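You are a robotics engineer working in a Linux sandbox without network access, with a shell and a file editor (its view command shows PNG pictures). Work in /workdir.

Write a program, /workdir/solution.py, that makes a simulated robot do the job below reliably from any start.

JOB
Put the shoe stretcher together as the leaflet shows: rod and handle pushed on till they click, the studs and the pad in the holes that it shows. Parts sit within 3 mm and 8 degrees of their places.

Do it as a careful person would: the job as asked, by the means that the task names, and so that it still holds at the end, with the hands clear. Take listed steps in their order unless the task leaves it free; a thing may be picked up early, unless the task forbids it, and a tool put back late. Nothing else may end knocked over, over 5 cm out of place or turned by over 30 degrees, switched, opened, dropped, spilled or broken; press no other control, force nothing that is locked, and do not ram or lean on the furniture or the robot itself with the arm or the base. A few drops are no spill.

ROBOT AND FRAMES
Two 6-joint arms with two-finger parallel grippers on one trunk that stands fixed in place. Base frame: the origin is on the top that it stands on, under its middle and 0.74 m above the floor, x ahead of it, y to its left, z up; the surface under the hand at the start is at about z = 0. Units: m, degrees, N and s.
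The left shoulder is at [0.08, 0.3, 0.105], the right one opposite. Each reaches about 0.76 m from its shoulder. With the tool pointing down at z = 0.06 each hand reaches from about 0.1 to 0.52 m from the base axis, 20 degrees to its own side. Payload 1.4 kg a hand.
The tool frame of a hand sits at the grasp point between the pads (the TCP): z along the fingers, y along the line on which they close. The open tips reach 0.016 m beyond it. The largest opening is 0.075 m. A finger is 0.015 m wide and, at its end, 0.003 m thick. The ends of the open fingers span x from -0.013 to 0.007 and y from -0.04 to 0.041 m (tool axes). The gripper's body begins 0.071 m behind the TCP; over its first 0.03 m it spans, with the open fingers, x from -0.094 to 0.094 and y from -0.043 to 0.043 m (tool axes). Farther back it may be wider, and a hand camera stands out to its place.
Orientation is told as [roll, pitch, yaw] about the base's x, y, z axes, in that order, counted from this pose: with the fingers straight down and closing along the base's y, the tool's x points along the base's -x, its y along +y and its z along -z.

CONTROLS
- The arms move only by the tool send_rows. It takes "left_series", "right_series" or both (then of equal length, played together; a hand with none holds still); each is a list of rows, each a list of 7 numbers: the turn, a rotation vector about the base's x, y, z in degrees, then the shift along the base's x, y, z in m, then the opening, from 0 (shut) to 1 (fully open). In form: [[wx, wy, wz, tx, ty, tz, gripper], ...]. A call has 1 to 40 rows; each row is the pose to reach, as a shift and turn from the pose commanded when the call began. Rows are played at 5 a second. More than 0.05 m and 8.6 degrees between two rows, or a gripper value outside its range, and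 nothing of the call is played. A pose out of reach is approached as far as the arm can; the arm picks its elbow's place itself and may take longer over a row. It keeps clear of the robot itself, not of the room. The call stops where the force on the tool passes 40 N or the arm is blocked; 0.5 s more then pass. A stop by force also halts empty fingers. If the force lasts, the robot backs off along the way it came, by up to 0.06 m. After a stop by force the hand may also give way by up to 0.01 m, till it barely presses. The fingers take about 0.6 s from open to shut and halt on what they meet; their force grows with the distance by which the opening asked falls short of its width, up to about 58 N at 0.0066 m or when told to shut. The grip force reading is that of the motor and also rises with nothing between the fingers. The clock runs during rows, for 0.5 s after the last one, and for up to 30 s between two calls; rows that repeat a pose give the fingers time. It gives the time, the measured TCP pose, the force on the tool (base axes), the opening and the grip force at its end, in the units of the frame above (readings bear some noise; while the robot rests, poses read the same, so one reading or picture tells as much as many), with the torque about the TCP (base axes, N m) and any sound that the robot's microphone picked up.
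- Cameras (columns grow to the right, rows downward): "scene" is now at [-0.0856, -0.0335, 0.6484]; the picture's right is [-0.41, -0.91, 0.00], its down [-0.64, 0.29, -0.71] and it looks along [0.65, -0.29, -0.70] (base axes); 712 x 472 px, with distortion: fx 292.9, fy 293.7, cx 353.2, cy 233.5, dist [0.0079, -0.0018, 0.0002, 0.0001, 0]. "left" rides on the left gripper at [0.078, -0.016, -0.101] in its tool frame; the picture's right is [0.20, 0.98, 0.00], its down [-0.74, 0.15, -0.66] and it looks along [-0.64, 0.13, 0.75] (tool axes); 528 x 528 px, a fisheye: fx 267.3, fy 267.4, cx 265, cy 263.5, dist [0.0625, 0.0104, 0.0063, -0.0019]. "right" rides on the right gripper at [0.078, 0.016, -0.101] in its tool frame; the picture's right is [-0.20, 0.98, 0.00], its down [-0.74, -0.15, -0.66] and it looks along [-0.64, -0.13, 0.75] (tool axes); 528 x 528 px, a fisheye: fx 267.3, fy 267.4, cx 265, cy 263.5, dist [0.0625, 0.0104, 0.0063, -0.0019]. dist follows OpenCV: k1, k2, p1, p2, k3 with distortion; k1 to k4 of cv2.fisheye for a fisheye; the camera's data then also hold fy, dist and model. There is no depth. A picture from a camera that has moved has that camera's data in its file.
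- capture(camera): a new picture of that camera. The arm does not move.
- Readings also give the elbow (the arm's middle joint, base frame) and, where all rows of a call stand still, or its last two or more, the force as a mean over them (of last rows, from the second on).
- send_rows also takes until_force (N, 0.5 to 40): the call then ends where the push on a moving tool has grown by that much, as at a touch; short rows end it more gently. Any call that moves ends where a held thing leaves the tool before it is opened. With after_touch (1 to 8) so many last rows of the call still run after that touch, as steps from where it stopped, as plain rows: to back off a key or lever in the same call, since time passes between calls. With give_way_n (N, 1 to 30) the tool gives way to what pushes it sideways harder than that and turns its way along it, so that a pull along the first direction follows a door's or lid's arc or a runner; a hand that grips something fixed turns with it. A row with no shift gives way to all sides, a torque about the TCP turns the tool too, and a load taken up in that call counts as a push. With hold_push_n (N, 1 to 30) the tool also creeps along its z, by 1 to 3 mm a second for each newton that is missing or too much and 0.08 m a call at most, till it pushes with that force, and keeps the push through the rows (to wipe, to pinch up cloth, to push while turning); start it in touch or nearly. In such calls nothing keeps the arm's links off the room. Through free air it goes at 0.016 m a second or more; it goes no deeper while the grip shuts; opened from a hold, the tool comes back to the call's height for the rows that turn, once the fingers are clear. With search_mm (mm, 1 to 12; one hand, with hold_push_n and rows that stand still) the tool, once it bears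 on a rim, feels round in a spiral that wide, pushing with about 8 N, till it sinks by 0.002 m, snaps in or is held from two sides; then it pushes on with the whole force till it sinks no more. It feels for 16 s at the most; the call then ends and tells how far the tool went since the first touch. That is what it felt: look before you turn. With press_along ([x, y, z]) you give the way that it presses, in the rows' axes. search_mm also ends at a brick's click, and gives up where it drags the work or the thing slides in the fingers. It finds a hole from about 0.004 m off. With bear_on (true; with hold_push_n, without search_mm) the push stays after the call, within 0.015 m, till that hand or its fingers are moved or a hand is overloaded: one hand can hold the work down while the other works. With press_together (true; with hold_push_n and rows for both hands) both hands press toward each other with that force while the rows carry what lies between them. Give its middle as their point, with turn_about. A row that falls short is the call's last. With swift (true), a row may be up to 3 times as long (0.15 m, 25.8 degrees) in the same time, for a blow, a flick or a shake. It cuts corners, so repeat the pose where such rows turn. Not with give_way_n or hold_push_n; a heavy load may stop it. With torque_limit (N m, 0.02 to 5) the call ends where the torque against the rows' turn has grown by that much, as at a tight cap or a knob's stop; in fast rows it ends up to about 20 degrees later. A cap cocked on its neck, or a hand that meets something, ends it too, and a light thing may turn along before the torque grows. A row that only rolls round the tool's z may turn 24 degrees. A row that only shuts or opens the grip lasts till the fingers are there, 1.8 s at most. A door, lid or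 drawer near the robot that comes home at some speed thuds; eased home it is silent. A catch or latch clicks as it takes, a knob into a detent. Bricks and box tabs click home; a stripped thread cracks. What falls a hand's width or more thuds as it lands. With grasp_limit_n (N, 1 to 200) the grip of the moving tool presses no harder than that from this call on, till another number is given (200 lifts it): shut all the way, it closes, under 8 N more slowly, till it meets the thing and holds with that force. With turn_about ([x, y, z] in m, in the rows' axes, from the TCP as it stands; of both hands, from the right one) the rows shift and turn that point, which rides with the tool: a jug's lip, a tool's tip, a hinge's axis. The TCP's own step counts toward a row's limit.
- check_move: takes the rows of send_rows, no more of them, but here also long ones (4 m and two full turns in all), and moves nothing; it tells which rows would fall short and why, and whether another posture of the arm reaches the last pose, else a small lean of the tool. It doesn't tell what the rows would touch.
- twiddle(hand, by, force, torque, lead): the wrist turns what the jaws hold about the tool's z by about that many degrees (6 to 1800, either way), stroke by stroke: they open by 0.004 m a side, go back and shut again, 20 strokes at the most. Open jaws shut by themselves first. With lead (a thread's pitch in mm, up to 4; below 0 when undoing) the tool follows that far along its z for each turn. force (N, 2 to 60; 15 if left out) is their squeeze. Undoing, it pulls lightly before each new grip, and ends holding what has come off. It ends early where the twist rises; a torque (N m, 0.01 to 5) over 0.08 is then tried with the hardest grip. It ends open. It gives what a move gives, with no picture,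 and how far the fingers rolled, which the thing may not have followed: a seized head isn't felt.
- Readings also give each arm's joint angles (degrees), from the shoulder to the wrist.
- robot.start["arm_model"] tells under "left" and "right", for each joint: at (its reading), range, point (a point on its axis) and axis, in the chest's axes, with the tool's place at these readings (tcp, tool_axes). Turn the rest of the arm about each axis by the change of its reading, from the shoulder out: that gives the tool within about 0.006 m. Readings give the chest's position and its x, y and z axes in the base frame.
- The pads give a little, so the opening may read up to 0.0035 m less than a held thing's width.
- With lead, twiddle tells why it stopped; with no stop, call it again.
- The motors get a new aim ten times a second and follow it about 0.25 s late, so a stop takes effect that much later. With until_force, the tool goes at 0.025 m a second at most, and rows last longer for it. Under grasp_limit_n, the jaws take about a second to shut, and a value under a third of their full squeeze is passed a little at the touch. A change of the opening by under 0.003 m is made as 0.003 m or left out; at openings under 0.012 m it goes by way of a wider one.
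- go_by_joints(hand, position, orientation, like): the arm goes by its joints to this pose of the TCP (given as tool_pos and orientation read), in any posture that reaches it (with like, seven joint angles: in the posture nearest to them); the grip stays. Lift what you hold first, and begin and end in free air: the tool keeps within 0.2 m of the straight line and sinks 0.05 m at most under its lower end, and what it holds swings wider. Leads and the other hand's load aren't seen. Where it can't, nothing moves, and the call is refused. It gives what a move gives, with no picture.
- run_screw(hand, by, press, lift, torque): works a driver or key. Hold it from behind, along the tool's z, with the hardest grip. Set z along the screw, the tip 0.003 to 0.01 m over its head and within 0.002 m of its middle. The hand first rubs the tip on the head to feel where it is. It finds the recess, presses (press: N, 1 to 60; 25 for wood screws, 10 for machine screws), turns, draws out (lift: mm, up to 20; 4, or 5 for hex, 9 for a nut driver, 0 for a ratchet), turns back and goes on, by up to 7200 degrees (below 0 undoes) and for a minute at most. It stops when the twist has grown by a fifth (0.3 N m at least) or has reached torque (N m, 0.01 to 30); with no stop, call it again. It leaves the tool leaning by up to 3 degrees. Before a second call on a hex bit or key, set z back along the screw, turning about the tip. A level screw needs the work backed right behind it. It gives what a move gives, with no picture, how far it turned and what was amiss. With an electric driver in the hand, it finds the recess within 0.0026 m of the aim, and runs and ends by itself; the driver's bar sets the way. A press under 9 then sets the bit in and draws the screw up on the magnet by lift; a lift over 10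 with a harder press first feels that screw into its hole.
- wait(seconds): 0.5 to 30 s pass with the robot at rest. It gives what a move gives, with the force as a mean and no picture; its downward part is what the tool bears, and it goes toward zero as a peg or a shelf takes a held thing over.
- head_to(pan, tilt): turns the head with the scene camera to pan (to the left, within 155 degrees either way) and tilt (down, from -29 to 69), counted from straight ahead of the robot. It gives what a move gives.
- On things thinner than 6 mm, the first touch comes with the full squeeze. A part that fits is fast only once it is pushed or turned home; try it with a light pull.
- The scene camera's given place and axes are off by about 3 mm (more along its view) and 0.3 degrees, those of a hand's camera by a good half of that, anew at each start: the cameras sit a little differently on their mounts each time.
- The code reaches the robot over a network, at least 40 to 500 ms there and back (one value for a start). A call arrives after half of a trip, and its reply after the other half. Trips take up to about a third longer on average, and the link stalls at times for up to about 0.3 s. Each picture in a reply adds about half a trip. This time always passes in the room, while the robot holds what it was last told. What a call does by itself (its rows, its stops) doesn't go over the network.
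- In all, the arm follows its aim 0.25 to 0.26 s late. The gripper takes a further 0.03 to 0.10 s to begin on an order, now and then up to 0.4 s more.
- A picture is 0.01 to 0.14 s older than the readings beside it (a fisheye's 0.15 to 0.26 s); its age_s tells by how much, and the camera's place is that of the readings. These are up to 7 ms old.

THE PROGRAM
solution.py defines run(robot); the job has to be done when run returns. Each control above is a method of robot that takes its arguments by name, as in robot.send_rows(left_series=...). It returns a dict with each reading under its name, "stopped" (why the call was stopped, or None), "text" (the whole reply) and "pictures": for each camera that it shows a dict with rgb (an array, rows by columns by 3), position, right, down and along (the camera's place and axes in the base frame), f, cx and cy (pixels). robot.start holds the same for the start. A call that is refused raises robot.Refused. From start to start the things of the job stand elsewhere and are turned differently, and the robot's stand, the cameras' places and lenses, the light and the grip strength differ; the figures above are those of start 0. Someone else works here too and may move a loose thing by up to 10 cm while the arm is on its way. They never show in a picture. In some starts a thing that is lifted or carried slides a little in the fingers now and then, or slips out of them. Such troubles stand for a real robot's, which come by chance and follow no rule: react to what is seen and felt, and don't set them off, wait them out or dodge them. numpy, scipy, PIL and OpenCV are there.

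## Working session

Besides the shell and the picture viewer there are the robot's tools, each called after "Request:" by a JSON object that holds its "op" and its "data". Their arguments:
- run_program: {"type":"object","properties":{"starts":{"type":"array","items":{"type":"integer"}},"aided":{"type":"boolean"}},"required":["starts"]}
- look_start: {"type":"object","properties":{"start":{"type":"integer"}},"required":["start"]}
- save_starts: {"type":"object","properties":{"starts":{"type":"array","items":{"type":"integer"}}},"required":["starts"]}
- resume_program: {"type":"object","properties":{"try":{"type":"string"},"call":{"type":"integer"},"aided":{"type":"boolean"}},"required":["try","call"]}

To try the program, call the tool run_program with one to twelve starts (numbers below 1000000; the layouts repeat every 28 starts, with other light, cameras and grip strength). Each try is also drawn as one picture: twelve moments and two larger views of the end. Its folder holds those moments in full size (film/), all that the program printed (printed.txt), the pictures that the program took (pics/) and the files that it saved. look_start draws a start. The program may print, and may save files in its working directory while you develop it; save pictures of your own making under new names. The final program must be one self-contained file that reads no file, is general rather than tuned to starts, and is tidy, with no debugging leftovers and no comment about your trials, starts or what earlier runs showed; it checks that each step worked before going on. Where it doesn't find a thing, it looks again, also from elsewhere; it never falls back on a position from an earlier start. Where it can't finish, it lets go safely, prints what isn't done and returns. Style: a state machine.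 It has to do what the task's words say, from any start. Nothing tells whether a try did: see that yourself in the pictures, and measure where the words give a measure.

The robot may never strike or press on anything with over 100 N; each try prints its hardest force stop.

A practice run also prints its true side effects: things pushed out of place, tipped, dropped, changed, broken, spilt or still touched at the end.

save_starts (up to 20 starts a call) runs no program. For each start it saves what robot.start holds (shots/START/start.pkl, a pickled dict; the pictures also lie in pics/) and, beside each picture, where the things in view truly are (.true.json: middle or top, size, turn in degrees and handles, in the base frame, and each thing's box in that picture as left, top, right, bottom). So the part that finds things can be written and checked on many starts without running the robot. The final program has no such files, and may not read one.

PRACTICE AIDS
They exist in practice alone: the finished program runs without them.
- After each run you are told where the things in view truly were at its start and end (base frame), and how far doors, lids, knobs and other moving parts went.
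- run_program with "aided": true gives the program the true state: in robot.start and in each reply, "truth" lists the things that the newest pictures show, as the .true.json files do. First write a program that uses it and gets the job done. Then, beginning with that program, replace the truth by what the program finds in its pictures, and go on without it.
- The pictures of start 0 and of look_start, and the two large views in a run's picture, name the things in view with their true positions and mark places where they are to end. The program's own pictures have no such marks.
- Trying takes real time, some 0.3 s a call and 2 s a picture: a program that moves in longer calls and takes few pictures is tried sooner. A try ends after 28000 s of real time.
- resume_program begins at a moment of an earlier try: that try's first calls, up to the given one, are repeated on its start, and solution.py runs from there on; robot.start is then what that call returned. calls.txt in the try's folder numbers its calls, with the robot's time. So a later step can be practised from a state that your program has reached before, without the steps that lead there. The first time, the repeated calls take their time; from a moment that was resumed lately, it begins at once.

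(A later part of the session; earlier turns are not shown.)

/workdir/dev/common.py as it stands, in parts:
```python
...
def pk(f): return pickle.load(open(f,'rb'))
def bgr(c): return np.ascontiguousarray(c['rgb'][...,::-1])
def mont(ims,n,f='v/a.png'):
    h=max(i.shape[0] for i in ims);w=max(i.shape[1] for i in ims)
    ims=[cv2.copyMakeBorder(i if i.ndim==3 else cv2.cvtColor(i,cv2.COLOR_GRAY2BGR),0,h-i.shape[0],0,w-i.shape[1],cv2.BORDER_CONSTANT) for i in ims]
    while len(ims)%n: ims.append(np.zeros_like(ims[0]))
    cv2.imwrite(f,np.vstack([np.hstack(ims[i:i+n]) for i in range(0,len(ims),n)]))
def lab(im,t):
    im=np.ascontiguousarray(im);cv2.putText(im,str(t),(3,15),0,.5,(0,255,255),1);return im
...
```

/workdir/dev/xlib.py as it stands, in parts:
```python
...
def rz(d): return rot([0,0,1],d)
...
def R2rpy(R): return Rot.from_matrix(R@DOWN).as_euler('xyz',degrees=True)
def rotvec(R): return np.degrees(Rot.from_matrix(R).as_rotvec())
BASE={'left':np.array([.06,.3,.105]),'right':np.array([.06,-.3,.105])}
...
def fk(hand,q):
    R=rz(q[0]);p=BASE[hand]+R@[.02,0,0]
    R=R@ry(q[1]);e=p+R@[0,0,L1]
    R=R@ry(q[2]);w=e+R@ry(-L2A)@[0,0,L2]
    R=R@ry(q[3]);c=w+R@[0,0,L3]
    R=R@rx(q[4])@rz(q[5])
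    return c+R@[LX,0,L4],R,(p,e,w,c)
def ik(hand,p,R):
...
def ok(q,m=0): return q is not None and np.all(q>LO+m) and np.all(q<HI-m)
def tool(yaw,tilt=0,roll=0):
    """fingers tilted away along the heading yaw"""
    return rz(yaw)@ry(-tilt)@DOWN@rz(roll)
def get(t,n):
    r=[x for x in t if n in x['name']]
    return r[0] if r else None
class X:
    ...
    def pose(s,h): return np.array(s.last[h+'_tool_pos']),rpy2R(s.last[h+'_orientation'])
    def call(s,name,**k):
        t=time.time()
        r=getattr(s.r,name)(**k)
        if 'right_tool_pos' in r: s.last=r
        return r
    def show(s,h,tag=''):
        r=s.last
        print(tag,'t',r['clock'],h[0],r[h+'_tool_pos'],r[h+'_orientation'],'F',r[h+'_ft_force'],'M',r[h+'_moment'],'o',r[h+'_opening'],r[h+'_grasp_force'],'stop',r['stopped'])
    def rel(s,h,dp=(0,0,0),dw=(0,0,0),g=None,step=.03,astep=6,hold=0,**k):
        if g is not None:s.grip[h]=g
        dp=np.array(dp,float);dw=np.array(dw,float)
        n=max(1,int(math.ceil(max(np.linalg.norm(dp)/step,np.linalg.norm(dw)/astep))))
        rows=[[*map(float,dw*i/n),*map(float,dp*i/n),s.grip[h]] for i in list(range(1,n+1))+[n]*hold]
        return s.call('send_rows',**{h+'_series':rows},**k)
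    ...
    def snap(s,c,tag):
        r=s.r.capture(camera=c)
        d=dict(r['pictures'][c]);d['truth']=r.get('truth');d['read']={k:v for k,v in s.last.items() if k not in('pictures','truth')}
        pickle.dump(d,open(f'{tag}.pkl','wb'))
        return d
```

View /workdir/v/a.png

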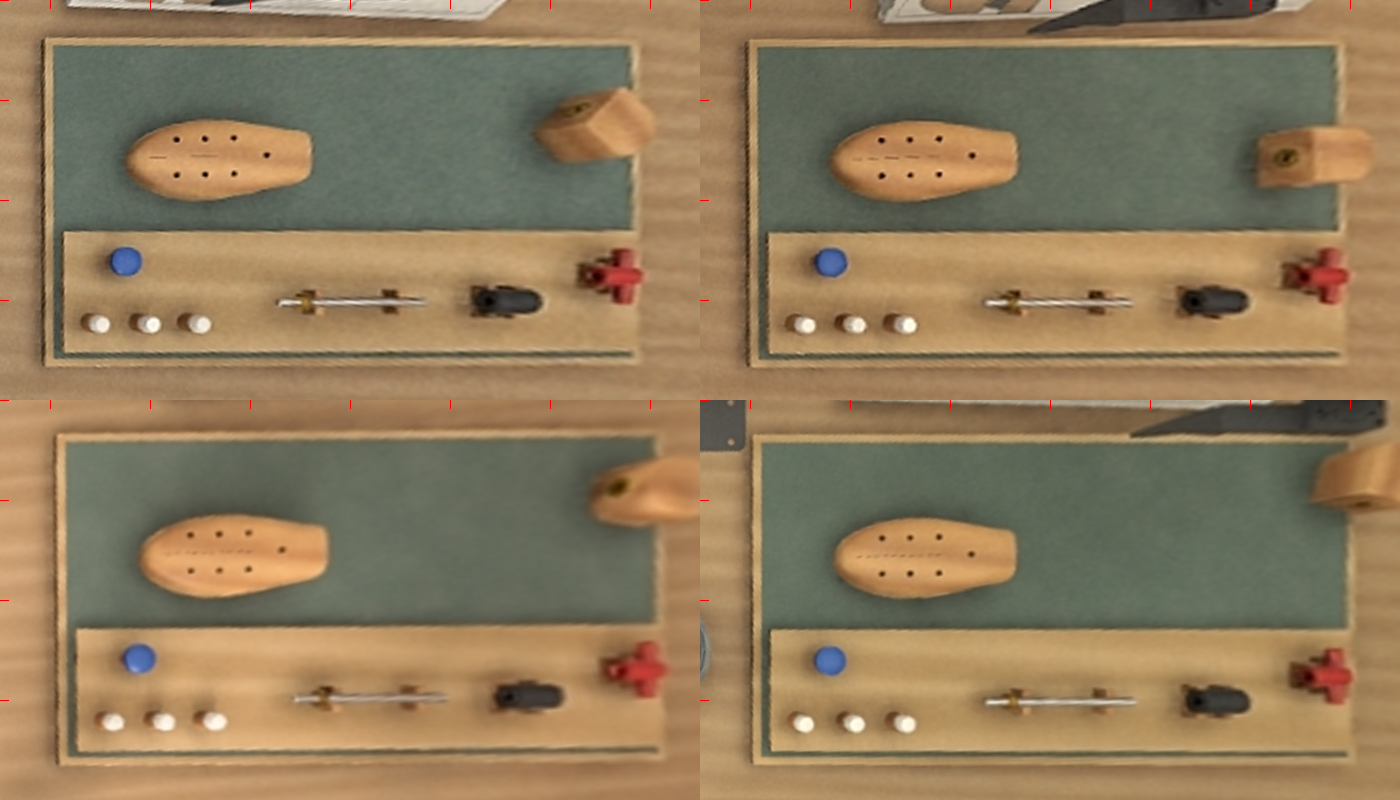

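```bash
cd /workdir; cat > dev/vis0.py <<'E'
import sys;sys.path.insert(0,'dev')
from common import *
from xlib import *
from scipy.optimize import least_squares
from scipy import ndimage as ndi
class Cam:
    def __init__(s,d):
        s.rgb=d['rgb'];s.p=np.array(d['position'],float)
        R=np.array([d['right'],d['down'],d['along']],float).T
        u,_,vt=np.linalg.svd(R);s.R=u@vt
        s.f=np.array([d['f'],d['fy']]);s.c=np.array([d['cx'],d['cy']]);s.k=np.array(d['dist']);s.fish=d['model']=='fisheye'
    def pix(s,Q):
        x,y,z=Q[...,0],Q[...,1],Q[...,2];k=s.k
        if s.fish:
            r=np.hypot(x,y);th=np.arctan2(r,z);t2=th*th
            m=th*(1+t2*(k[0]+t2*(k[1]+t2*(k[2]+t2*k[3]))))/np.maximum(r,1e-12);a=x*m;b=y*m
        else:
            a=x/z;b=y/z;r2=a*a+b*b;d=1+r2*(k[0]+r2*(k[1]+r2*k[4]))
            a,b=a*d+2*k[2]*a*b+k[3]*(r2+2*a*a),b*d+k[2]*(r2+2*b*b)+2*k[3]*a*b
        return np.stack([a,b],-1)*s.f+s.c
    def proj(s,P,R=None,p=None):
        return s.pix((np.asarray(P,float)-(s.p if p is None else p))@(s.R if R is None else R))
    def ray(s,px):
        m=(np.asarray(px,float)-s.c)/s.f;r=np.linalg.norm(m,axis=-1,keepdims=True);k=s.k;t=r.copy()
        if s.fish:
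            for _ in range(12):
                t2=t*t;t=t-(t*(1+t2*(k[0]+t2*(k[1]+t2*(k[2]+t2*k[3]))))-r)/(1+t2*(3*k[0]+t2*(5*k[1]+t2*(7*k[2]+9*t2*k[3]))))
            return np.concatenate([m/np.maximum(r,1e-12)*np.sin(t),np.cos(t)],-1)
        for _ in range(8): t=r/(1+t*t*(k[0]+t*t*k[1]))
        d=np.concatenate([m/np.maximum(r,1e-12)*t,np.ones_like(t)],-1);return d/np.linalg.norm(d,axis=-1,keepdims=True)
def samp(im,px):
    sh=px.shape[:-1];p=px.reshape(-1,1,2).astype(np.float32)
    out=np.concatenate([cv2.remap(im,p[i:i+30000,:,0],p[i:i+30000,:,1],cv2.INTER_LINEAR,borderMode=cv2.BORDER_REPLICATE) for i in range(0,len(p),30000)])
    return out.reshape(*sh,*im.shape[2:])
def lines(g):
    a,b,e,zr=g
    z=.009
    # start,end,direction of the green
    return [((-a,b,z),(a,b,z),(0,-1,0)),((-a,-.02,z),(-a,b,z),(1,0,0)),((a,-.02,z),(a,b,z),(-1,0,0)),((-.28,e,zr),(.28,e,zr),(0,1,0)),
            ((-a,-b,z),(a,-b,z),(0,1,0)),((-a,-b,z),(-a,-.03,z),(1,0,0))]
def model(g,camp,nl=6):
    P=[];T=[];N=[];I=[]
    for i,(a,b,n) in enumerate(lines(g)[:nl]):
        a=np.array(a);b=np.array(b)
        if i==3 and camp[1]>-.03:a[2]=b[2]=.009
        k=[70,24,24,70,70,16][i];t=(np.arange(k)+.5)/k
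        P.append(a+(b-a)*t[:,None]);T.append(np.tile((b-a)/np.linalg.norm(b-a),(k,1)));N.append(np.tile(n,(k,1)));I+=[i]*k
    return np.vstack(P),np.vstack(T),np.vstack(N),np.array(I)
def gripmask(c):
    im=cv2.GaussianBlur(c.rgb.astype(np.float32),(0,0),1)
    m=((im.max(2)-im.min(2)<7)&(im.max(2)<95))|(im.max(2)<25)
    m=cv2.morphologyEx(m.astype(np.uint8),cv2.MORPH_OPEN,np.ones((3,3),np.uint8))
    return cv2.dilate(m,np.ones((7,7),np.uint8)).astype(np.float32)
def search(c,R,p,P,T,N,W,mask):
    px=c.proj(P,R,p);t=c.proj(P+1e-4*T,R,p)-px;n=np.c_[-t[:,1],t[:,0]];n/=np.linalg.norm(n,axis=1,keepdims=True)
    n*=np.sign(((c.proj(P+1e-4*N,R,p)-px)*n).sum(1))[:,None]
    s=np.arange(-W-2,W+2.01,.5);Q=px[:,None]+s[None,:,None]*n[:,None]
    im=c.rgb.astype(np.float32);f=cv2.GaussianBlur(im[...,1]-im[...,0],(0,0),.7)
    pr=samp(f,Q);mk=samp(mask,Q);g=pr[:,4:]-pr[:,:-4];g[mk[:,2:-2]>0]=0
    j=g[:,2:-2].argmax(1)+2;r=np.arange(len(P));a,b,d=g[r,j-1],g[r,j],g[r,j+1]
    off=s[2:-2][j]+.25*(a-d)/np.minimum(a-2*b+d,-1e-6)
    q=px+n*off[:,None]
    good=(b>8)&(a>0)&(d>0)&(np.abs(off)<W)&(q>3).all(1)&(q<[c.rgb.shape[1]-4,c.rgb.shape[0]-4]).all(1)&(((P-p)@R)[:,2]>0.02)
    return q,n,good
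def upd(R,p,x): return Rot.from_rotvec(x[:3]).as_matrix()@R,p+x[3:6]
def locate(c,R0,p0,g):
    mask=gripmask(c) if c.fish else np.zeros(c.rgb.shape[:2],np.float32);x=np.zeros(6)
    for W,nl in ((30,4),(20,4),(10,4),(5,4),(3,6),(2,6)):
        R,p=upd(R0,p0,x);P,T,N,I=model(g,p,nl);q,n,good=search(c,R,p,P,T,N,W,mask)
        def res(x):
            R,p=upd(R0,p0,x);return np.r_[((c.proj(P[good],R,p)-q[good])*n[good]).sum(1),x[:3]/.1*.3,x[3:]/.02*.3]
        o=least_squares(res,x,loss='cauchy',f_scale=W/5);x=o.x
    R,p=upd(R0,p0,x)
    return R,p,(q,n,good,I),np.median(np.abs(o.fun[:-6]))
E
cat > dev/t6.py <<'E'
from vis0 import *
import glob,os
D='runs/004_start2/';g=[.292,.157,-.03,.019]
B=rz(-47.0);O=np.array([.347,-.219,0]);ims=[];S={}
for n in 'leaf1 leaf2 leaf4 toe1 toe3 toe4 toe5 pad1 stud1 stud2 mid rod1 rod2 sp1 sp2 ha1 ha2 he0 he1 he2 he3'.split():
    d=pk(D+n+'.pkl');c=Cam(d);R0=B.T@c.R;p0=B.T@(c.p-O)
    R,p,(q,nn,good,I),e=locate(c,R0,p0,g)
    tp=B.T@(np.array(d['read']['right_tool_pos'])-O);tt=p+R@R0.T@(tp-p0)
    print(n,good.sum(),np.bincount(I[good],minlength=6),'%.2f'%e,'cam',np.round((p-p0)*1e3,1),'tcp',np.round((tt-tp)*1e3,1),'rot',np.round(rotvec(R@R0.T),1))
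    im=bgr(d)
    for a in c.proj(model(g,p)[0],R,p):cv2.circle(im,tuple(int(round(v)) for v in a),1,(0,0,255),-1)
    for a in q[good]:cv2.circle(im,tuple(int(round(v)) for v in a),0,(255,255,0),-1)
    ims.append(lab(im[::-1,::-1],n));S[n]=(R,p)
pickle.dump(S,open('v/poses004.pkl','wb'))
mont([ims[i] for i in (3,4,7,11,12,15)],3)
E
python3 dev/t6.py
```

```text
leaf1 58 [48  0 10  0  0  0] 0.08 cam [ 3.1 -1.8  2.8] tcp [ 5.1 -6.2 -2.3] rot [-2.8  0.4 -1.5]
leaf2 60 [57  0  3  0  0  0] 0.06 cam [ -3.9 112.4   2.5] tcp [  7.5  51.3 -37.7] rot [-33.6  -5.   -2. ]
leaf4 73 [66  7  0  0  0  0] 0.06 cam [7.8 2.5 4.6] tcp [12.2 -2.2 -0.2] rot [-3.  -1.3 -1.5]
toe1 106 [49 24  4 26  0  3] 0.07 cam [-1.6  1.4  2.1] tcp [ 7.3 -2.3  1. ] rot [-1.8 -3.9 -1.5]
toe3 58 [42 14  0  0  0  2] 0.07 cam [0.8 4.4 1.3] tcp [ 5.8  1.5 -3. ] rot [-1.9 -2.6 -0.4]
toe4 49 [28 20  0  0  1  0] 0.06 cam [-3.8  5.4  1.5] tcp [ 0.   1.2 -4.6] rot [-3.6 -2.5 -0.6]
toe5 116 [50 12  0 42 12  0] 0.07 cam [-1.1 -2.   7.3] tcp [ 6.3 -4.4  3.1] rot [-1.8 -3.3 -1.2]
pad1 112 [40 20  0 37  0 15] 0.07 cam [ 2.   3.9 -1.2] tcp [12.2  4.4 -1.4] rot [ 0.2 -4.7 -1.2]
stud1 109 [44 21  0 35  0  9] 0.10 cam [ 0.7  7.1 -5.1] tcp [11.1  8.3 -4.9] rot [ 0.6 -4.6 -1.6]
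stud2 59 [11 24  0 23  0  1] 0.10 cam [-0.2  3.9 -0.2] tcp [ 9.   6.  -6.3] rot [-0.7 -4.4 -2.5]
mid 169 [44 23 16 65 21  0] 0.10 cam [-2.8  2.9  4.8] tcp [ 4.  -1.8  2.5] rot [-2.5 -3.  -1.1]
rod1 152 [26 10 12 48 56  0] 0.08 cam [-2.3  5.2 10.4] tcp [ 2.9 -2.4  6. ] rot [-4.  -2.  -1.2]
rod2 70 [18  0  4 22 26  0] 0.09 cam [ 4.5  7.7 -3.1] tcp [ 5.8 -0.2 -0.5] rot [-3.8 -0.9 -0.9]
sp1 39 [ 0  0  0 20 19  0] 0.13 cam [-0.7 -0.4  0.4] tcp [-1.6 -1.9  0. ] rot [ 0.2  0.3 -1.3]
sp2 57 [29  0  0 28  0  0] 0.09 cam [-0.2 10.7 -0.8] tcp [ 2.3  5.  -4.5] rot [-2.9 -0.3 -1.5]
ha1 64 [24  0 12 28  0  0] 0.06 cam [-5.6 11.7  3.4] tcp [-4.1  5.1 -1.1] rot [-3.4  0.1 -1.3]
ha2 11 [0 0 2 9 0 0] 0.15 cam [  3.  -14.4 -36.2] tcp [  2.8   3.8 -37.6] rot [15.1  0.1 -1.8]
he0 39 [23  0 14  2  0  0] 0.07 cam [ 44.8   3.1 -23.7] tcp [ 38.    9.3 -30.6] rot [1.7 4.6 2.4]
he1 20 [16  0  4  0  0  0] 0.06 cam [0.9 1.6 2.3] tcp [-1.1 -1.8 -5.2] rot [-2.1  3.1 -0.8]
he2 17 [12  0  5  0  0  0] 0.03 cam [-3.5 47.8 -4.2] tcp [-6.4 21.   8.1] rot [-18.1   0.7  -2.7]
he3 27 [17  0 10  0  0  0] 0.08 cam [-4.2 -2.1 -4.7] tcp [-2.6 -4.2 -6.7] rot [-0.3  1.5 -1.8]
```

View /workdir/v/a.png

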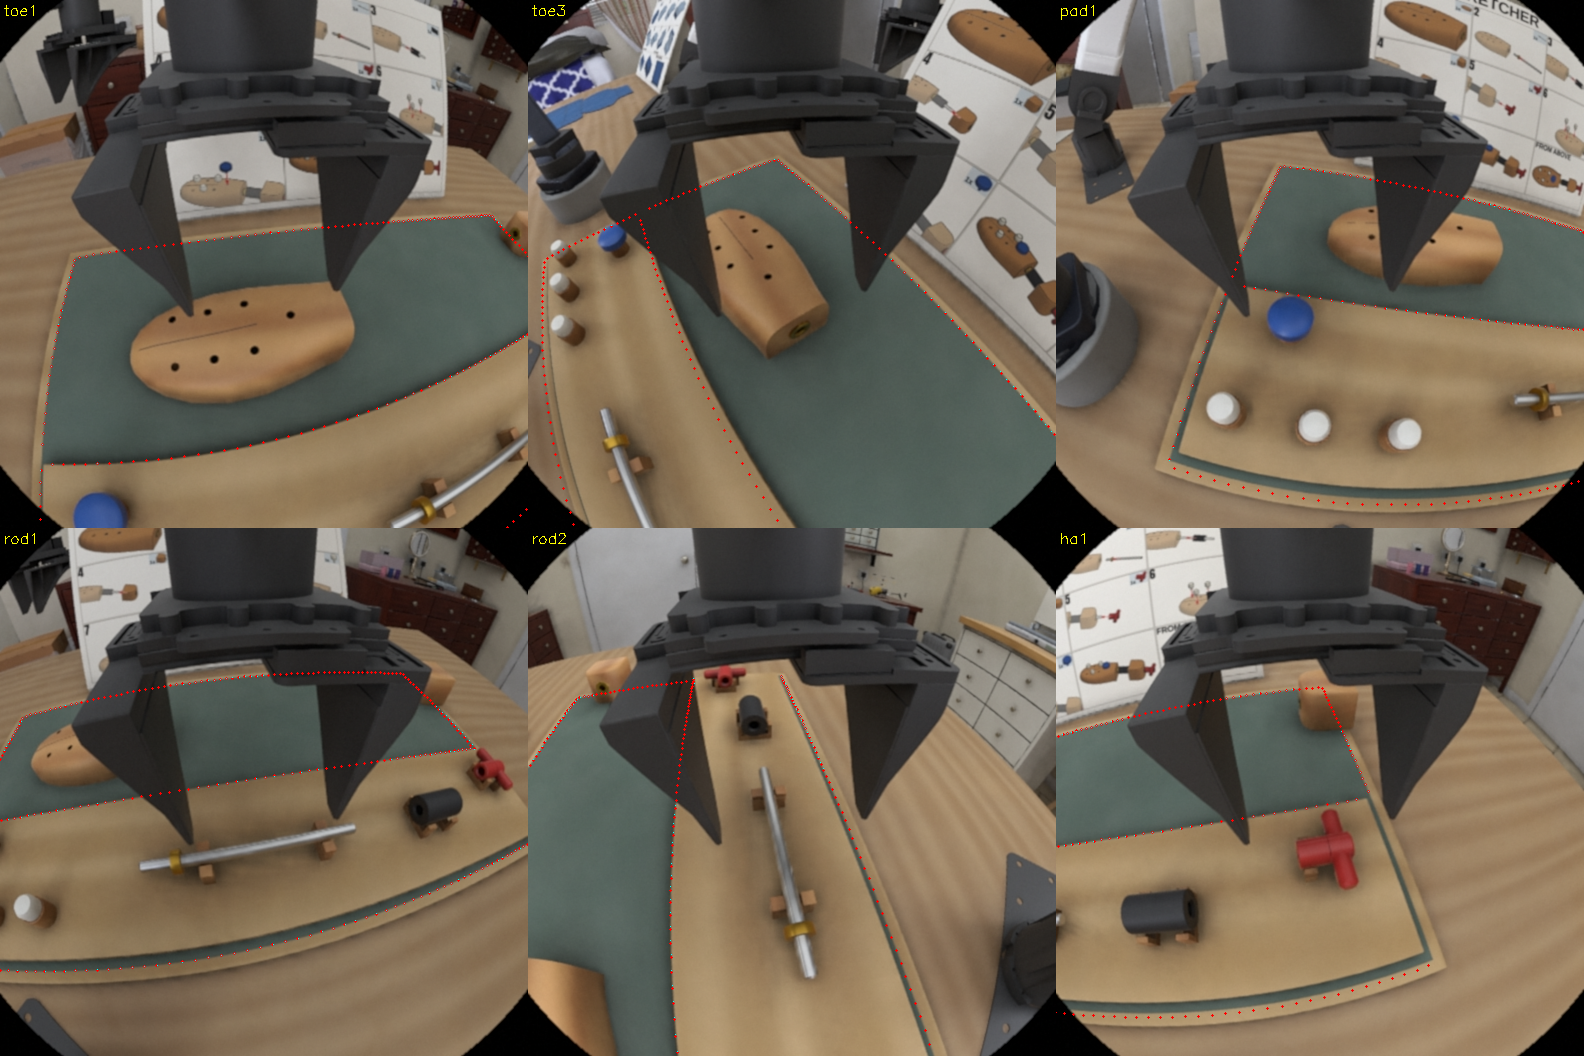

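```bash
cd /workdir; cat > dev/t7.py <<'E'
from vis0 import *
D='runs/004_start2/';g=[.292,.157,-.03,.014]
B=rz(-47.0);O=np.array([.347,-.219,0])
names='toe1 toe3 toe4 toe5 pad1 stud1 stud2 mid rod1 rod2 sp2 ha1'.split()
H=np.array([[-.182,.058,.044],[-.155,.058,.05],[-.127,.058,.05],[-.182,.022,.044],[-.155,.022,.05],[-.127,.022,.05],[-.096,.04,.053]])
def blobs(c):
    im=cv2.GaussianBlur(c.rgb[...,0].astype(np.float32),(0,0),.6)
    bg=cv2.morphologyEx(im,cv2.MORPH_CLOSE,cv2.getStructuringElement(cv2.MORPH_ELLIPSE,(15,15)))
    dk=1-im/np.maximum(bg,1);m=(dk>.35)&(bg>110)
    n,l,st,ce=cv2.connectedComponentsWithStats(m.astype(np.uint8));out=[]
    for i in range(1,n):
        if 4<=st[i,4]<120 and st[i,2]<15 and st[i,3]<15:
            k=cv2.dilate((l==i).astype(np.uint8),np.ones((3,3),np.uint8))>0
            w=np.clip(dk-.12,0,.6)*k;out.append(ndi.center_of_mass(w)[::-1])
    return np.array(out).reshape(-1,2)
C={n:Cam(pk(D+n+'.pkl')) for n in names};P0={n:(B.T@c.R,B.T@(c.p-O)) for n,c in C.items()}
S={n:locate(C[n],*P0[n],g)[:2] for n in names};BL={n:blobs(C[n]) for n in names};MK={n:gripmask(C[n]) for n in names}
for it,W in enumerate((8,6,4,3,2)):
    obs={}
    for n in names:
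        c=C[n];R,p=S[n];P,T,N,I=model(g,p);q,nn,good=search(c,R,p,P,T,N,W,MK[n])
        hp=c.proj(H,R,p);hi=[];hq=[]
        if len(BL[n]):
            dd=np.linalg.norm(hp[:,None]-BL[n][None],axis=2)
            for i in range(7):
                j=dd[i].argmin()
                if dd[i,j]<W*2 and dd[:,j].argmin()==i:hi.append(i);hq.append(BL[n][j])
        obs[n]=(q,nn,good,hi,np.array(hq).reshape(-1,2))
    def unpack(x): return [.3-x[0],.165-x[0],x[1],x[2]],x[3:24].reshape(7,3)
    def res(x):
        g,Hh=unpack(x);r=[]
        for i,n in enumerate(names):
            c=C[n];q,nn,good,hi,hq=obs[n];R,p=upd(*S[n],x[24+6*i:30+6*i]);P=model(g,S[n][1])[0]
            r+=[((c.proj(P[good],R,p)-q[good])*nn[good]).sum(1),2*(c.proj(Hh[hi],R,p)-hq).ravel(),(p-P0[n][1])/.02*.3]
        return np.concatenate(r+[(Hh-H).ravel()*10])
    o=least_squares(res,np.r_[.3-g[0],g[2],g[3],H.ravel(),np.zeros(6*len(names))],loss='cauchy',f_scale=W/6,x_scale='jac',max_nfev=15)
    g,H=unpack(o.x)
    for i,n in enumerate(names):S[n]=upd(*S[n],o.x[24+6*i:30+6*i])
    print(np.round(g,4),np.median(np.abs(o.fun)),np.mean(np.abs(o.fun)>.5),[len(obs[n][3]) for n in names])
print(np.round(H*1e3,1))
for n in names:
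    R,p=S[n];R0,p0=P0[n];d=pk(D+n+'.pkl');tp=B.T@(np.array(d['read']['right_tool_pos'])-O);tt=p+R@R0.T@(tp-p0)
    print(n,'cam',np.round((p-p0)*1e3,1),'tcp',np.round((tt-tp)*1e3,1),'rot',np.round(rotvec(R@R0.T),1))
pickle.dump((S,g,H),open('v/poses004.pkl','wb'))
E
python3 dev/t7.py
```

```text
[ 0.292  0.157 -0.03   0.014] 0.09878057356903747 0.14943342776203966 [6, 6, 2, 4, 4, 3, 3, 7, 2, 0, 0, 0]
[ 0.292  0.157 -0.03   0.014] 0.09669898257862111 0.11927272727272727 [3, 6, 2, 3, 2, 3, 1, 6, 2, 0, 0, 0]
[ 0.292  0.157 -0.03   0.014] 0.08724634350678552 0.061823802163833076 [1, 5, 2, 2, 1, 1, 0, 3, 1, 0, 0, 0]
[ 0.292   0.157  -0.03    0.0141] 0.08626424176961578 0.03304484657749803 [1, 3, 2, 2, 0, 1, 0, 1, 1, 0, 0, 0]
[ 0.292   0.157  -0.0299  0.0142] 0.07923688480822108 0.02830188679245283 [1, 2, 2, 2, 0, 1, 0, 3, 1, 0, 0, 0]
[[-183.1   58.6   36. ]
 [-155.5   58.7   50. ]
 [-127.8   56.3   50.3]
 [-185.    22.4   35.5]
 [-154.9   17.2   39.8]
 [-130.4   24.7   53.3]
 [ -97.9   41.4   54.7]]
toe1 cam [-1.1  1.3  2.6] tcp [ 7.7 -2.5  1.4] rot [-1.8 -3.9 -1.5]
toe3 cam [0.7 4.4 1.4] tcp [ 5.7  1.5 -2.9] rot [-1.9 -2.6 -0.4]
toe4 cam [-4.8  5.5  1.3] tcp [-0.9  1.4 -4.9] rot [-3.5 -2.5 -0.6]
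toe5 cam [-0.5 -2.   7.3] tcp [ 6.7 -4.4  3.2] rot [-1.8 -3.2 -1.2]
pad1 cam [ 2.2 -0.7 -0.9] tcp [12.4  0.4 -0.7] rot [ 0.5 -4.7 -1.3]
stud1 cam [ 4.1 -3.3  0.9] tcp [14.3 -2.3  0.9] rot [ 0.4 -4.6 -1.6]
stud2 cam [ 3.2 -6.7  3.1] tcp [12.7 -4.3 -2.9] rot [-0.6 -4.4 -2.7]
mid cam [-2.5  0.4  3.8] tcp [ 4.3 -3.5  2. ] rot [-2.  -2.9 -1.1]
rod1 cam [-3.9  1.   1.4] tcp [ 1.4 -3.7 -1.1] rot [-2.4 -2.  -1.3]
rod2 cam [ 2.5  5.2 -4.6] tcp [ 3.9 -1.8 -2.2] rot [-3.3 -0.9 -0.9]
sp2 cam [-2.4  3.5  1.2] tcp [ 0.4 -1.8 -2.1] rot [-2.7 -0.4 -1.6]
ha1 cam [  39.6   68.2 -125.7] tcp [ 41.1  92.7 -99.9] rot [16.2  0.3 -1.3]
```

```bash
cd /workdir; cat >> dev/vis0.py <<'E'
def gn(res,x,scale,n=8,eps=1e-6):
    x=np.array(x,float)
    for _ in range(n):
        r=res(x);J=np.stack([(res(x+eps*e)-r)/eps for e in np.eye(len(x))],1)
        w=1/(1+(r/scale)**2);A=J.T@(J*w[:,None]);dx=np.linalg.solve(A+1e-9*np.eye(len(x)),-J.T@(w*r));x=x+dx
        if np.abs(dx).max()<1e-6:break
    return x,res(x)
E
python3 - <<'E'
s=open('/workdir/dev/t7.py').read()
s=s.replace("o=least_squares(res,np.r_[.3-g[0],g[2],g[3],H.ravel(),np.zeros(6*len(names))],loss='cauchy',f_scale=W/6,x_scale='jac',max_nfev=15)","import types;o=types.SimpleNamespace();o.x,o.fun=gn(res,np.r_[.3-g[0],g[2],g[3],H.ravel(),np.zeros(6*len(names))],W/6)")
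s=s.replace(" sp2 ha1"," sp2").replace("[[-.182,.058,.044],[-.155,.058,.05],[-.127,.058,.05],[-.182,.022,.044],[-.155,.022,.05],[-.127,.022,.05],[-.096,.04,.053]]","[[-.184,.058,.040],[-.157,.058,.044],[-.129,.058,.046],[-.184,.022,.040],[-.157,.022,.044],[-.129,.022,.046],[-.098,.04,.053]]").replace("(8,6,4,3,2)","(10,8,6,4,3,2,2)")
open('/workdir/dev/t7.py','w').write(s)
E
python3 dev/t7.py
```

```text
[ 0.2918  0.1568 -0.0299  0.0163] 0.0881201008969594 0.05491329479768786 [7, 6, 3, 4, 4, 3, 4, 7, 2, 0, 0]
[ 0.2917  0.1567 -0.0299  0.0165] 0.08318352024710791 0.044733044733044736 [7, 6, 3, 4, 4, 3, 4, 7, 2, 0, 0]
[ 0.2916  0.1566 -0.0298  0.0164] 0.07704708449288283 0.03561046511627907 [7, 6, 3, 4, 4, 3, 3, 7, 2, 0, 0]
[ 0.2916  0.1566 -0.0298  0.0164] 0.07756984231207922 0.028487947406866325 [7, 6, 3, 4, 4, 2, 3, 7, 2, 0, 0]
[ 0.2917  0.1567 -0.0298  0.0164] 0.07100289845037053 0.027066569129480616 [7, 6, 3, 4, 4, 2, 3, 7, 2, 0, 0]
[ 0.2917  0.1567 -0.0298  0.0164] 0.06846981457819204 0.024963289280469897 [7, 6, 3, 4, 4, 2, 3, 7, 2, 0, 0]
[ 0.2917  0.1567 -0.0298  0.0164] 0.07017316289567264 0.025659824046920823 [7, 6, 3, 4, 4, 2, 3, 7, 2, 0, 0]
[[-184.9   56.3   36.1]
 [-160.    56.6   39.2]
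 [-135.    56.7   42.7]
 [-185.    22.6   35.7]
 [-160.1   22.7   39. ]
 [-135.1   22.6   42.8]
 [-108.1   39.5   48.5]]
toe1 cam [-1.5  1.6  1.9] tcp [ 7.5 -2.2  0.8] rot [-1.8 -3.9 -1.5]
toe3 cam [ 1.7 -1.1 11.6] tcp [ 9.2 -4.2  5.7] rot [-2.5 -3.6 -1.3]
toe4 cam [-6.9 -4.4  1.8] tcp [-1.8 -4.9 -4.4] rot [-1.9 -3.  -1.3]
toe5 cam [-0.7 -1.7  6.9] tcp [ 6.5 -4.2  2.7] rot [-1.8 -3.2 -1.2]
pad1 cam [3.4 1.4 1.3] tcp [13.4  1.6  0.8] rot [ 0.  -4.7 -1.2]
stud1 cam [ 3.6  1.1 -0.5] tcp [13.8  1.9 -0.6] rot [ 0.3 -4.6 -1.6]
stud2 cam [ 5.9 -2.8  3.4] tcp [14.5 -1.2 -2.6] rot [-0.8 -4.1 -2.3]
mid cam [-3.   1.8  3.9] tcp [ 3.8 -2.5  1.8] rot [-2.2 -3.  -1.1]
rod1 cam [-3.2  3.4  5.4] tcp [ 2.1 -2.7  1.9] rot [-3.1 -2.  -1.3]
rod2 cam [ 3.8  6.9 -4.3] tcp [ 5.2 -0.7 -1.7] rot [-3.7 -1.  -0.8]
sp2 cam [0.3 5.7 5.3] tcp [ 3.1 -1.   1. ] rot [-3.4 -0.4 -1.6]
```

```bash
cd /workdir; cat >> dev/xlib.py <<'E'
class Y(X):
    """tracks the commanded pose"""
    def __init__(s,robot):
        super().__init__(robot);s.cmd={h:s.pose(h) for h in BASE};s.rec=[]
    def home(s,h,p,R):
        r=s.call('go_by_joints',hand=h,position=[float(v) for v in p],orientation=[float(v) for v in R2rpy(R)]);s.cmd[h]=(np.array(p,float),R);return r
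    def q(s,h): return ik(h,*s.pose(h))
    def note(s,h,tag):
        s.rec.append((tag,h,s.cmd[h],{k:v for k,v in s.last.items() if k!='pictures'}))
    def to(s,h,p,R,**k):
        p0,R0=s.cmd[h];r=s.rel(h,p-p0,rotvec(R@R0.T),**k);s.cmd[h]=(np.array(p,float),R);return r
    def toj(s,h,p,R,**k):
        p0,R0=s.cmd[h];q0=ik(h,p0,R0);q1=ik(h,p,R)
        if not ok(q1): print('UNREACH',p,R2rpy(R),q1);return None
        for n in range(1,41):
            P=[fk(h,q0+(q1-q0)*i/n)[:2] for i in range(n+1)]
            if all(np.linalg.norm(a[0]-b[0])<.04 and np.linalg.norm(rotvec(b[1]@a[1].T))<8 for a,b in zip(P,P[1:])):break
        rows=[[*map(float,rotvec(b@R0.T)),*map(float,a-p0),s.grip[h]] for a,b in P[1:]]
        r=s.call('send_rows',**{h+'_series':rows},**k);s.cmd[h]=(np.array(p,float),R);return r
    def dq(s,h,tag):
        qc=ik(h,*s.cmd[h]);q=s.q(h);r=s.last
        print(tag,'dq',np.round(qc-q,2),'dp',np.round((s.cmd[h][0]-s.pose(h)[0])*1e3,1),'p',r[h+'_tool_pos'],'F',r[h+'_ft_force'],'M',r[h+'_moment'],r['stopped'] or '');s.note(h,tag)
E
cat > dev/e2.py <<'E'
def run(robot):
    np.set_printoptions(suppress=True,linewidth=200)
    x=Y(robot);T=robot.start['truth']
    b=get(T,'board');yaw=b['yaw'];B=rz(yaw);O=np.array([*b['centre'][:2],0])
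    W=lambda u,v,z:O+B@[u,v,z]
    h='right'
    p=W(.05,.04,.08);R=tool(yaw+90)
    r=x.home(h,p,R);print(r['text']);x.dq(h,'home')
    q0=ik(h,p,R)
    for a in [.3,.6,.9,1.2,1.5,2,2.5,3,2.5,2,1.5,1,.5,0,-.5,-1,-1.5,-2,-3,-2,-1,0,1,2]:
        x.to(h,*fk(h,q0+a*np.array([1,1,-1,1,1,1]))[:2]);x.dq(h,'a%.1f'%a)
    x.call('wait',seconds=3);x.dq(h,'wait')
    x.grip[h]=0
    x.to(h,p,R,hold=3);x.dq(h,'shut');x.snap(h,'shut')
    for z in (.04,.035,.03,.025,.02,.015,.01,.0,-.01,-.02,-.01,0,.01,.02,.03,.05):
        x.to(h,W(.05,.04,z),R,hold=2);x.dq(h,'z%.3f'%z)
        if z in(.035,-.02):x.snap(h,'z%d'%(z*1000))
    # push the toe block
    x.to(h,W(-.03,.04,.045),R)
    for u in (-.045,-.055,-.065,-.075,-.085):
        x.to(h,W(u,.04,.045),R,hold=2);x.dq(h,'u%.3f'%u)
    x.to(h,W(-.03,.04,.09),R);d=x.snap(h,'pushed');print(get(d['truth'],'toe'))
    # push the rack's edge
    x.to(h,W(.07,.0,.06),R)
    x.to(h,W(.07,.0,.022),R)
    for v in (-.01,-.02,-.03,-.04,-.05,-.06,-.07):
        x.to(h,W(.07,v,.022),R,hold=2);x.dq(h,'v%.3f'%v)
    x.to(h,W(.07,-.02,.022),R);x.to(h,W(.07,-.02,.1),R);d=x.snap(h,'pushed2');print(get(d['truth'],'board'),get(d['truth'],'rack'))
    for g in (.1,.2,.3,.45,.6,.8):
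        x.rel(h,g=g,hold=3);x.show(h,'g');x.snap(h,'g%d'%(g*100))
    pickle.dump(x.rec,open('rec.pkl','wb'))
E
cat dev/xlib.py dev/e2.py > solution.py
```

```text
(no output)
```

Request:
{"op": "run_program", "data": {"starts": [2], "aided": true}}

```text
start 2: the program ran to its end; ended at 75 s after 78 calls; force stops 0; side effects: none; picture: runs/005_start2/film.png
truly, at the start (base frame, m): stretcher toe block middle [0.277, -0.087, 0.031], turned 125.0 degrees; length spacer middle [0.367, -0.385, 0.035], turned -47.0 degrees; stretcher heel block middle [0.604, -0.36, 0.032], turned 131.0 degrees; bunion stud middle [0.081, -0.112, 0.032], turned -47.0 degrees; bunion stud middle [0.114, -0.147, 0.032], turned -47.0 degrees; bunion stud middle [0.147, -0.182, 0.032], turned -47.0 degrees; instep pad middle [0.142, -0.089, 0.032], turned -47.0 degrees; stretcher rod middle [0.265, -0.276, 0.033], turned -137.0 degrees; stretcher handle middle [0.456, -0.444, 0.034], turned 127.0 degrees; shoe stretcher project board middle [0.347, -0.219, 0.005], turned -47.0 degrees; parts rack middle [0.281, -0.28, 0.021], turned -47.0 degrees; shoe stretcher leaflet middle [0.571, -0.018, 0.133], turned -45.0 degrees
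truly, at the end (base frame, m): stretcher toe block middle [0.273, -0.081, 0.031], turned 44.0 degrees; length spacer middle [0.337, -0.408, 0.035], turned -51.0 degrees; stretcher heel block middle [0.604, -0.36, 0.032], turned 131.0 degrees; bunion stud middle [0.076, -0.111, 0.032], turned -51.0 degrees; bunion stud middle [0.106, -0.148, 0.032], turned -51.0 degrees; bunion stud middle [0.136, -0.186, 0.032], turned -51.0 degrees; instep pad middle [0.139, -0.093, 0.032], turned -51.0 degrees; stretcher rod middle [0.245, -0.29, 0.033], turned -141.0 degrees; stretcher handle middle [0.421, -0.474, 0.034], turned 114.0 degrees; shoe stretcher project board middle [0.347, -0.219, 0.005], turned -47.0 degrees; parts rack middle [0.261, -0.296, 0.021], turned -51.0 degrees; shoe stretcher leaflet middle [0.571, -0.018, 0.133], turned -45.0 degrees
8] dp [-1.4  1.1  2. ] p [0.3333, -0.1453, 0.043] F [1.8, -0.1, -0.2] M [0.0, 0.03, 0.01] 
u-0.075 dq [ 0.3  -0.79  0.4  -0.14 -0.41  0.6 ] dp [-2.4  2.3  2.5] p [0.3275, -0.1392, 0.0425] F [2.5, 0.8, 0.7] M [0.0, 0.04, 0.0] 
u-0.085 dq [ 0.44 -0.52  0.45 -0.3  -0.87  0.74] dp [-3.6  4.1  0.7] p [0.3219, -0.1337, 0.0443] F [3.2, 1.0, 0.1] M [0.04, 0.06, 0.06] 
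{'name': 'stretcher toe block', 'centre': [0.273, -0.081, 0.031], 'size': [0.044, 0.078, 0.152], 'yaw': 45.0, 'tilt': 90, 'foot_top_z': [0.009, 0.053]}
v-0.010 dq [-0.4  -0.07  0.53  0.35 -0.29 -0.2 ] dp [-4.2 -2.2 -1.4] p [0.3916, -0.2748, 0.0234] F [2.7, 1.8, 2.3] M [-0.05, 0.03, -0.01] 
v-0.020 dq [-0.4   0.01  0.56  0.82  0.12 -0.21] dp [-6.3 -3.6 -1.5] p [0.3864, -0.2802, 0.0235] F [3.2, 1.8, 1.6] M [0.02, -0.01, -0.04] 
v-0.030 dq [-0.44 -0.02  0.65  1.    0.32 -0.26] dp [-7.5 -4.5 -1.5] p [0.3803, -0.2862, 0.0235] F [2.2, 1.0, 2.2] M [0.03, -0.04, -0.04] 
v-0.040 dq [-0.6   0.03  0.71  1.62  0.53 -0.33] dp [-10.5  -6.1  -1.6] p [0.376, -0.2914, 0.0236] F [3.5, 1.4, 1.7] M [-0.03, 0.01, -0.02] 
v-0.050 dq [-0.45  0.02  0.82  1.77  0.9  -0.3 ] dp [-11.8  -6.2  -1.7] p [0.37, -0.2981, 0.0237] F [4.7, 1.3, 1.6] M [0.01, 0.0, -0.01] 
v-0.060 dq [-0.73 -0.07  0.98  1.95  0.92 -0.48] dp [-13.5  -7.6  -1.8] p [0.3644, -0.3035, 0.0238] F [4.4, 1.5, 1.2] M [0.01, 0.01, -0.03] 
v-0.070 dq [-0.55 -0.05  0.97  2.08  1.25 -0.31] dp [-14.3  -7.2  -1.7] p [0.3578, -0.3107, 0.0237] F [3.5, 1.5, 1.1] M [0.02, 0.01, -0.05] 
{'name': 'shoe stretcher project board', 'centre': [0.347, -0.219, 0.005], 'size': [0.6, 0.33, 0.009], 'yaw': -47.0, 'tilt': 0, 'foot_top_z': [0.0, 0.009]} {'name': 'parts rack', 'centre': [0.261, -0.296, 0.021], 'size': [0.57, 0.12, 0.024], 'yaw': -51.0, 'tilt': 0, 'foot_top_z': [0.009, 0.033]}
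g t 66.3 r [0.3788, -0.2838, 0.096] [0.4, 0.6, 43.2] F [-0.9, 0.0, -1.7] M [0.01, -0.07, 0.05] o 0.008 0.1 stop None
g t 68.0 r [0.3792, -0.2837, 0.0963] [0.4, 0.5, 43.2] F [-1.0, -0.3, -1.6] M [-0.03, -0.05, -0.02] o 0.015 0.0 stop None
g t 69.6 r [0.379, -0.2836, 0.0965] [0.4, 0.6, 43.2] F [-0.6, 0.3, -1.4] M [0.03, -0.02, 0.02] o 0.022 0.1 stop None
g t 71.1 r [0.3791, -0.2837, 0.0965] [0.5, 0.5, 43.1] F [-0.7, -1.1, -1.0] M [-0.03, -0.03, 0.0] o 0.034 0.1 stop None
g t 72.8 r [0.3791, -0.2834, 0.0965] [0.4, 0.5, 43.1] F [-0.6, -0.5, -1.2] M [0.01, -0.03, -0.02] o 0.045 0.1 stop None
g t 74.5 r [0.3792, -0.2836, 0.0967] [0.4, 0.5, 43.2] F [-0.2, -0.4, 0.2] M [0.0, -0.03, 0.04] o 0.06 0.0 stop None
```

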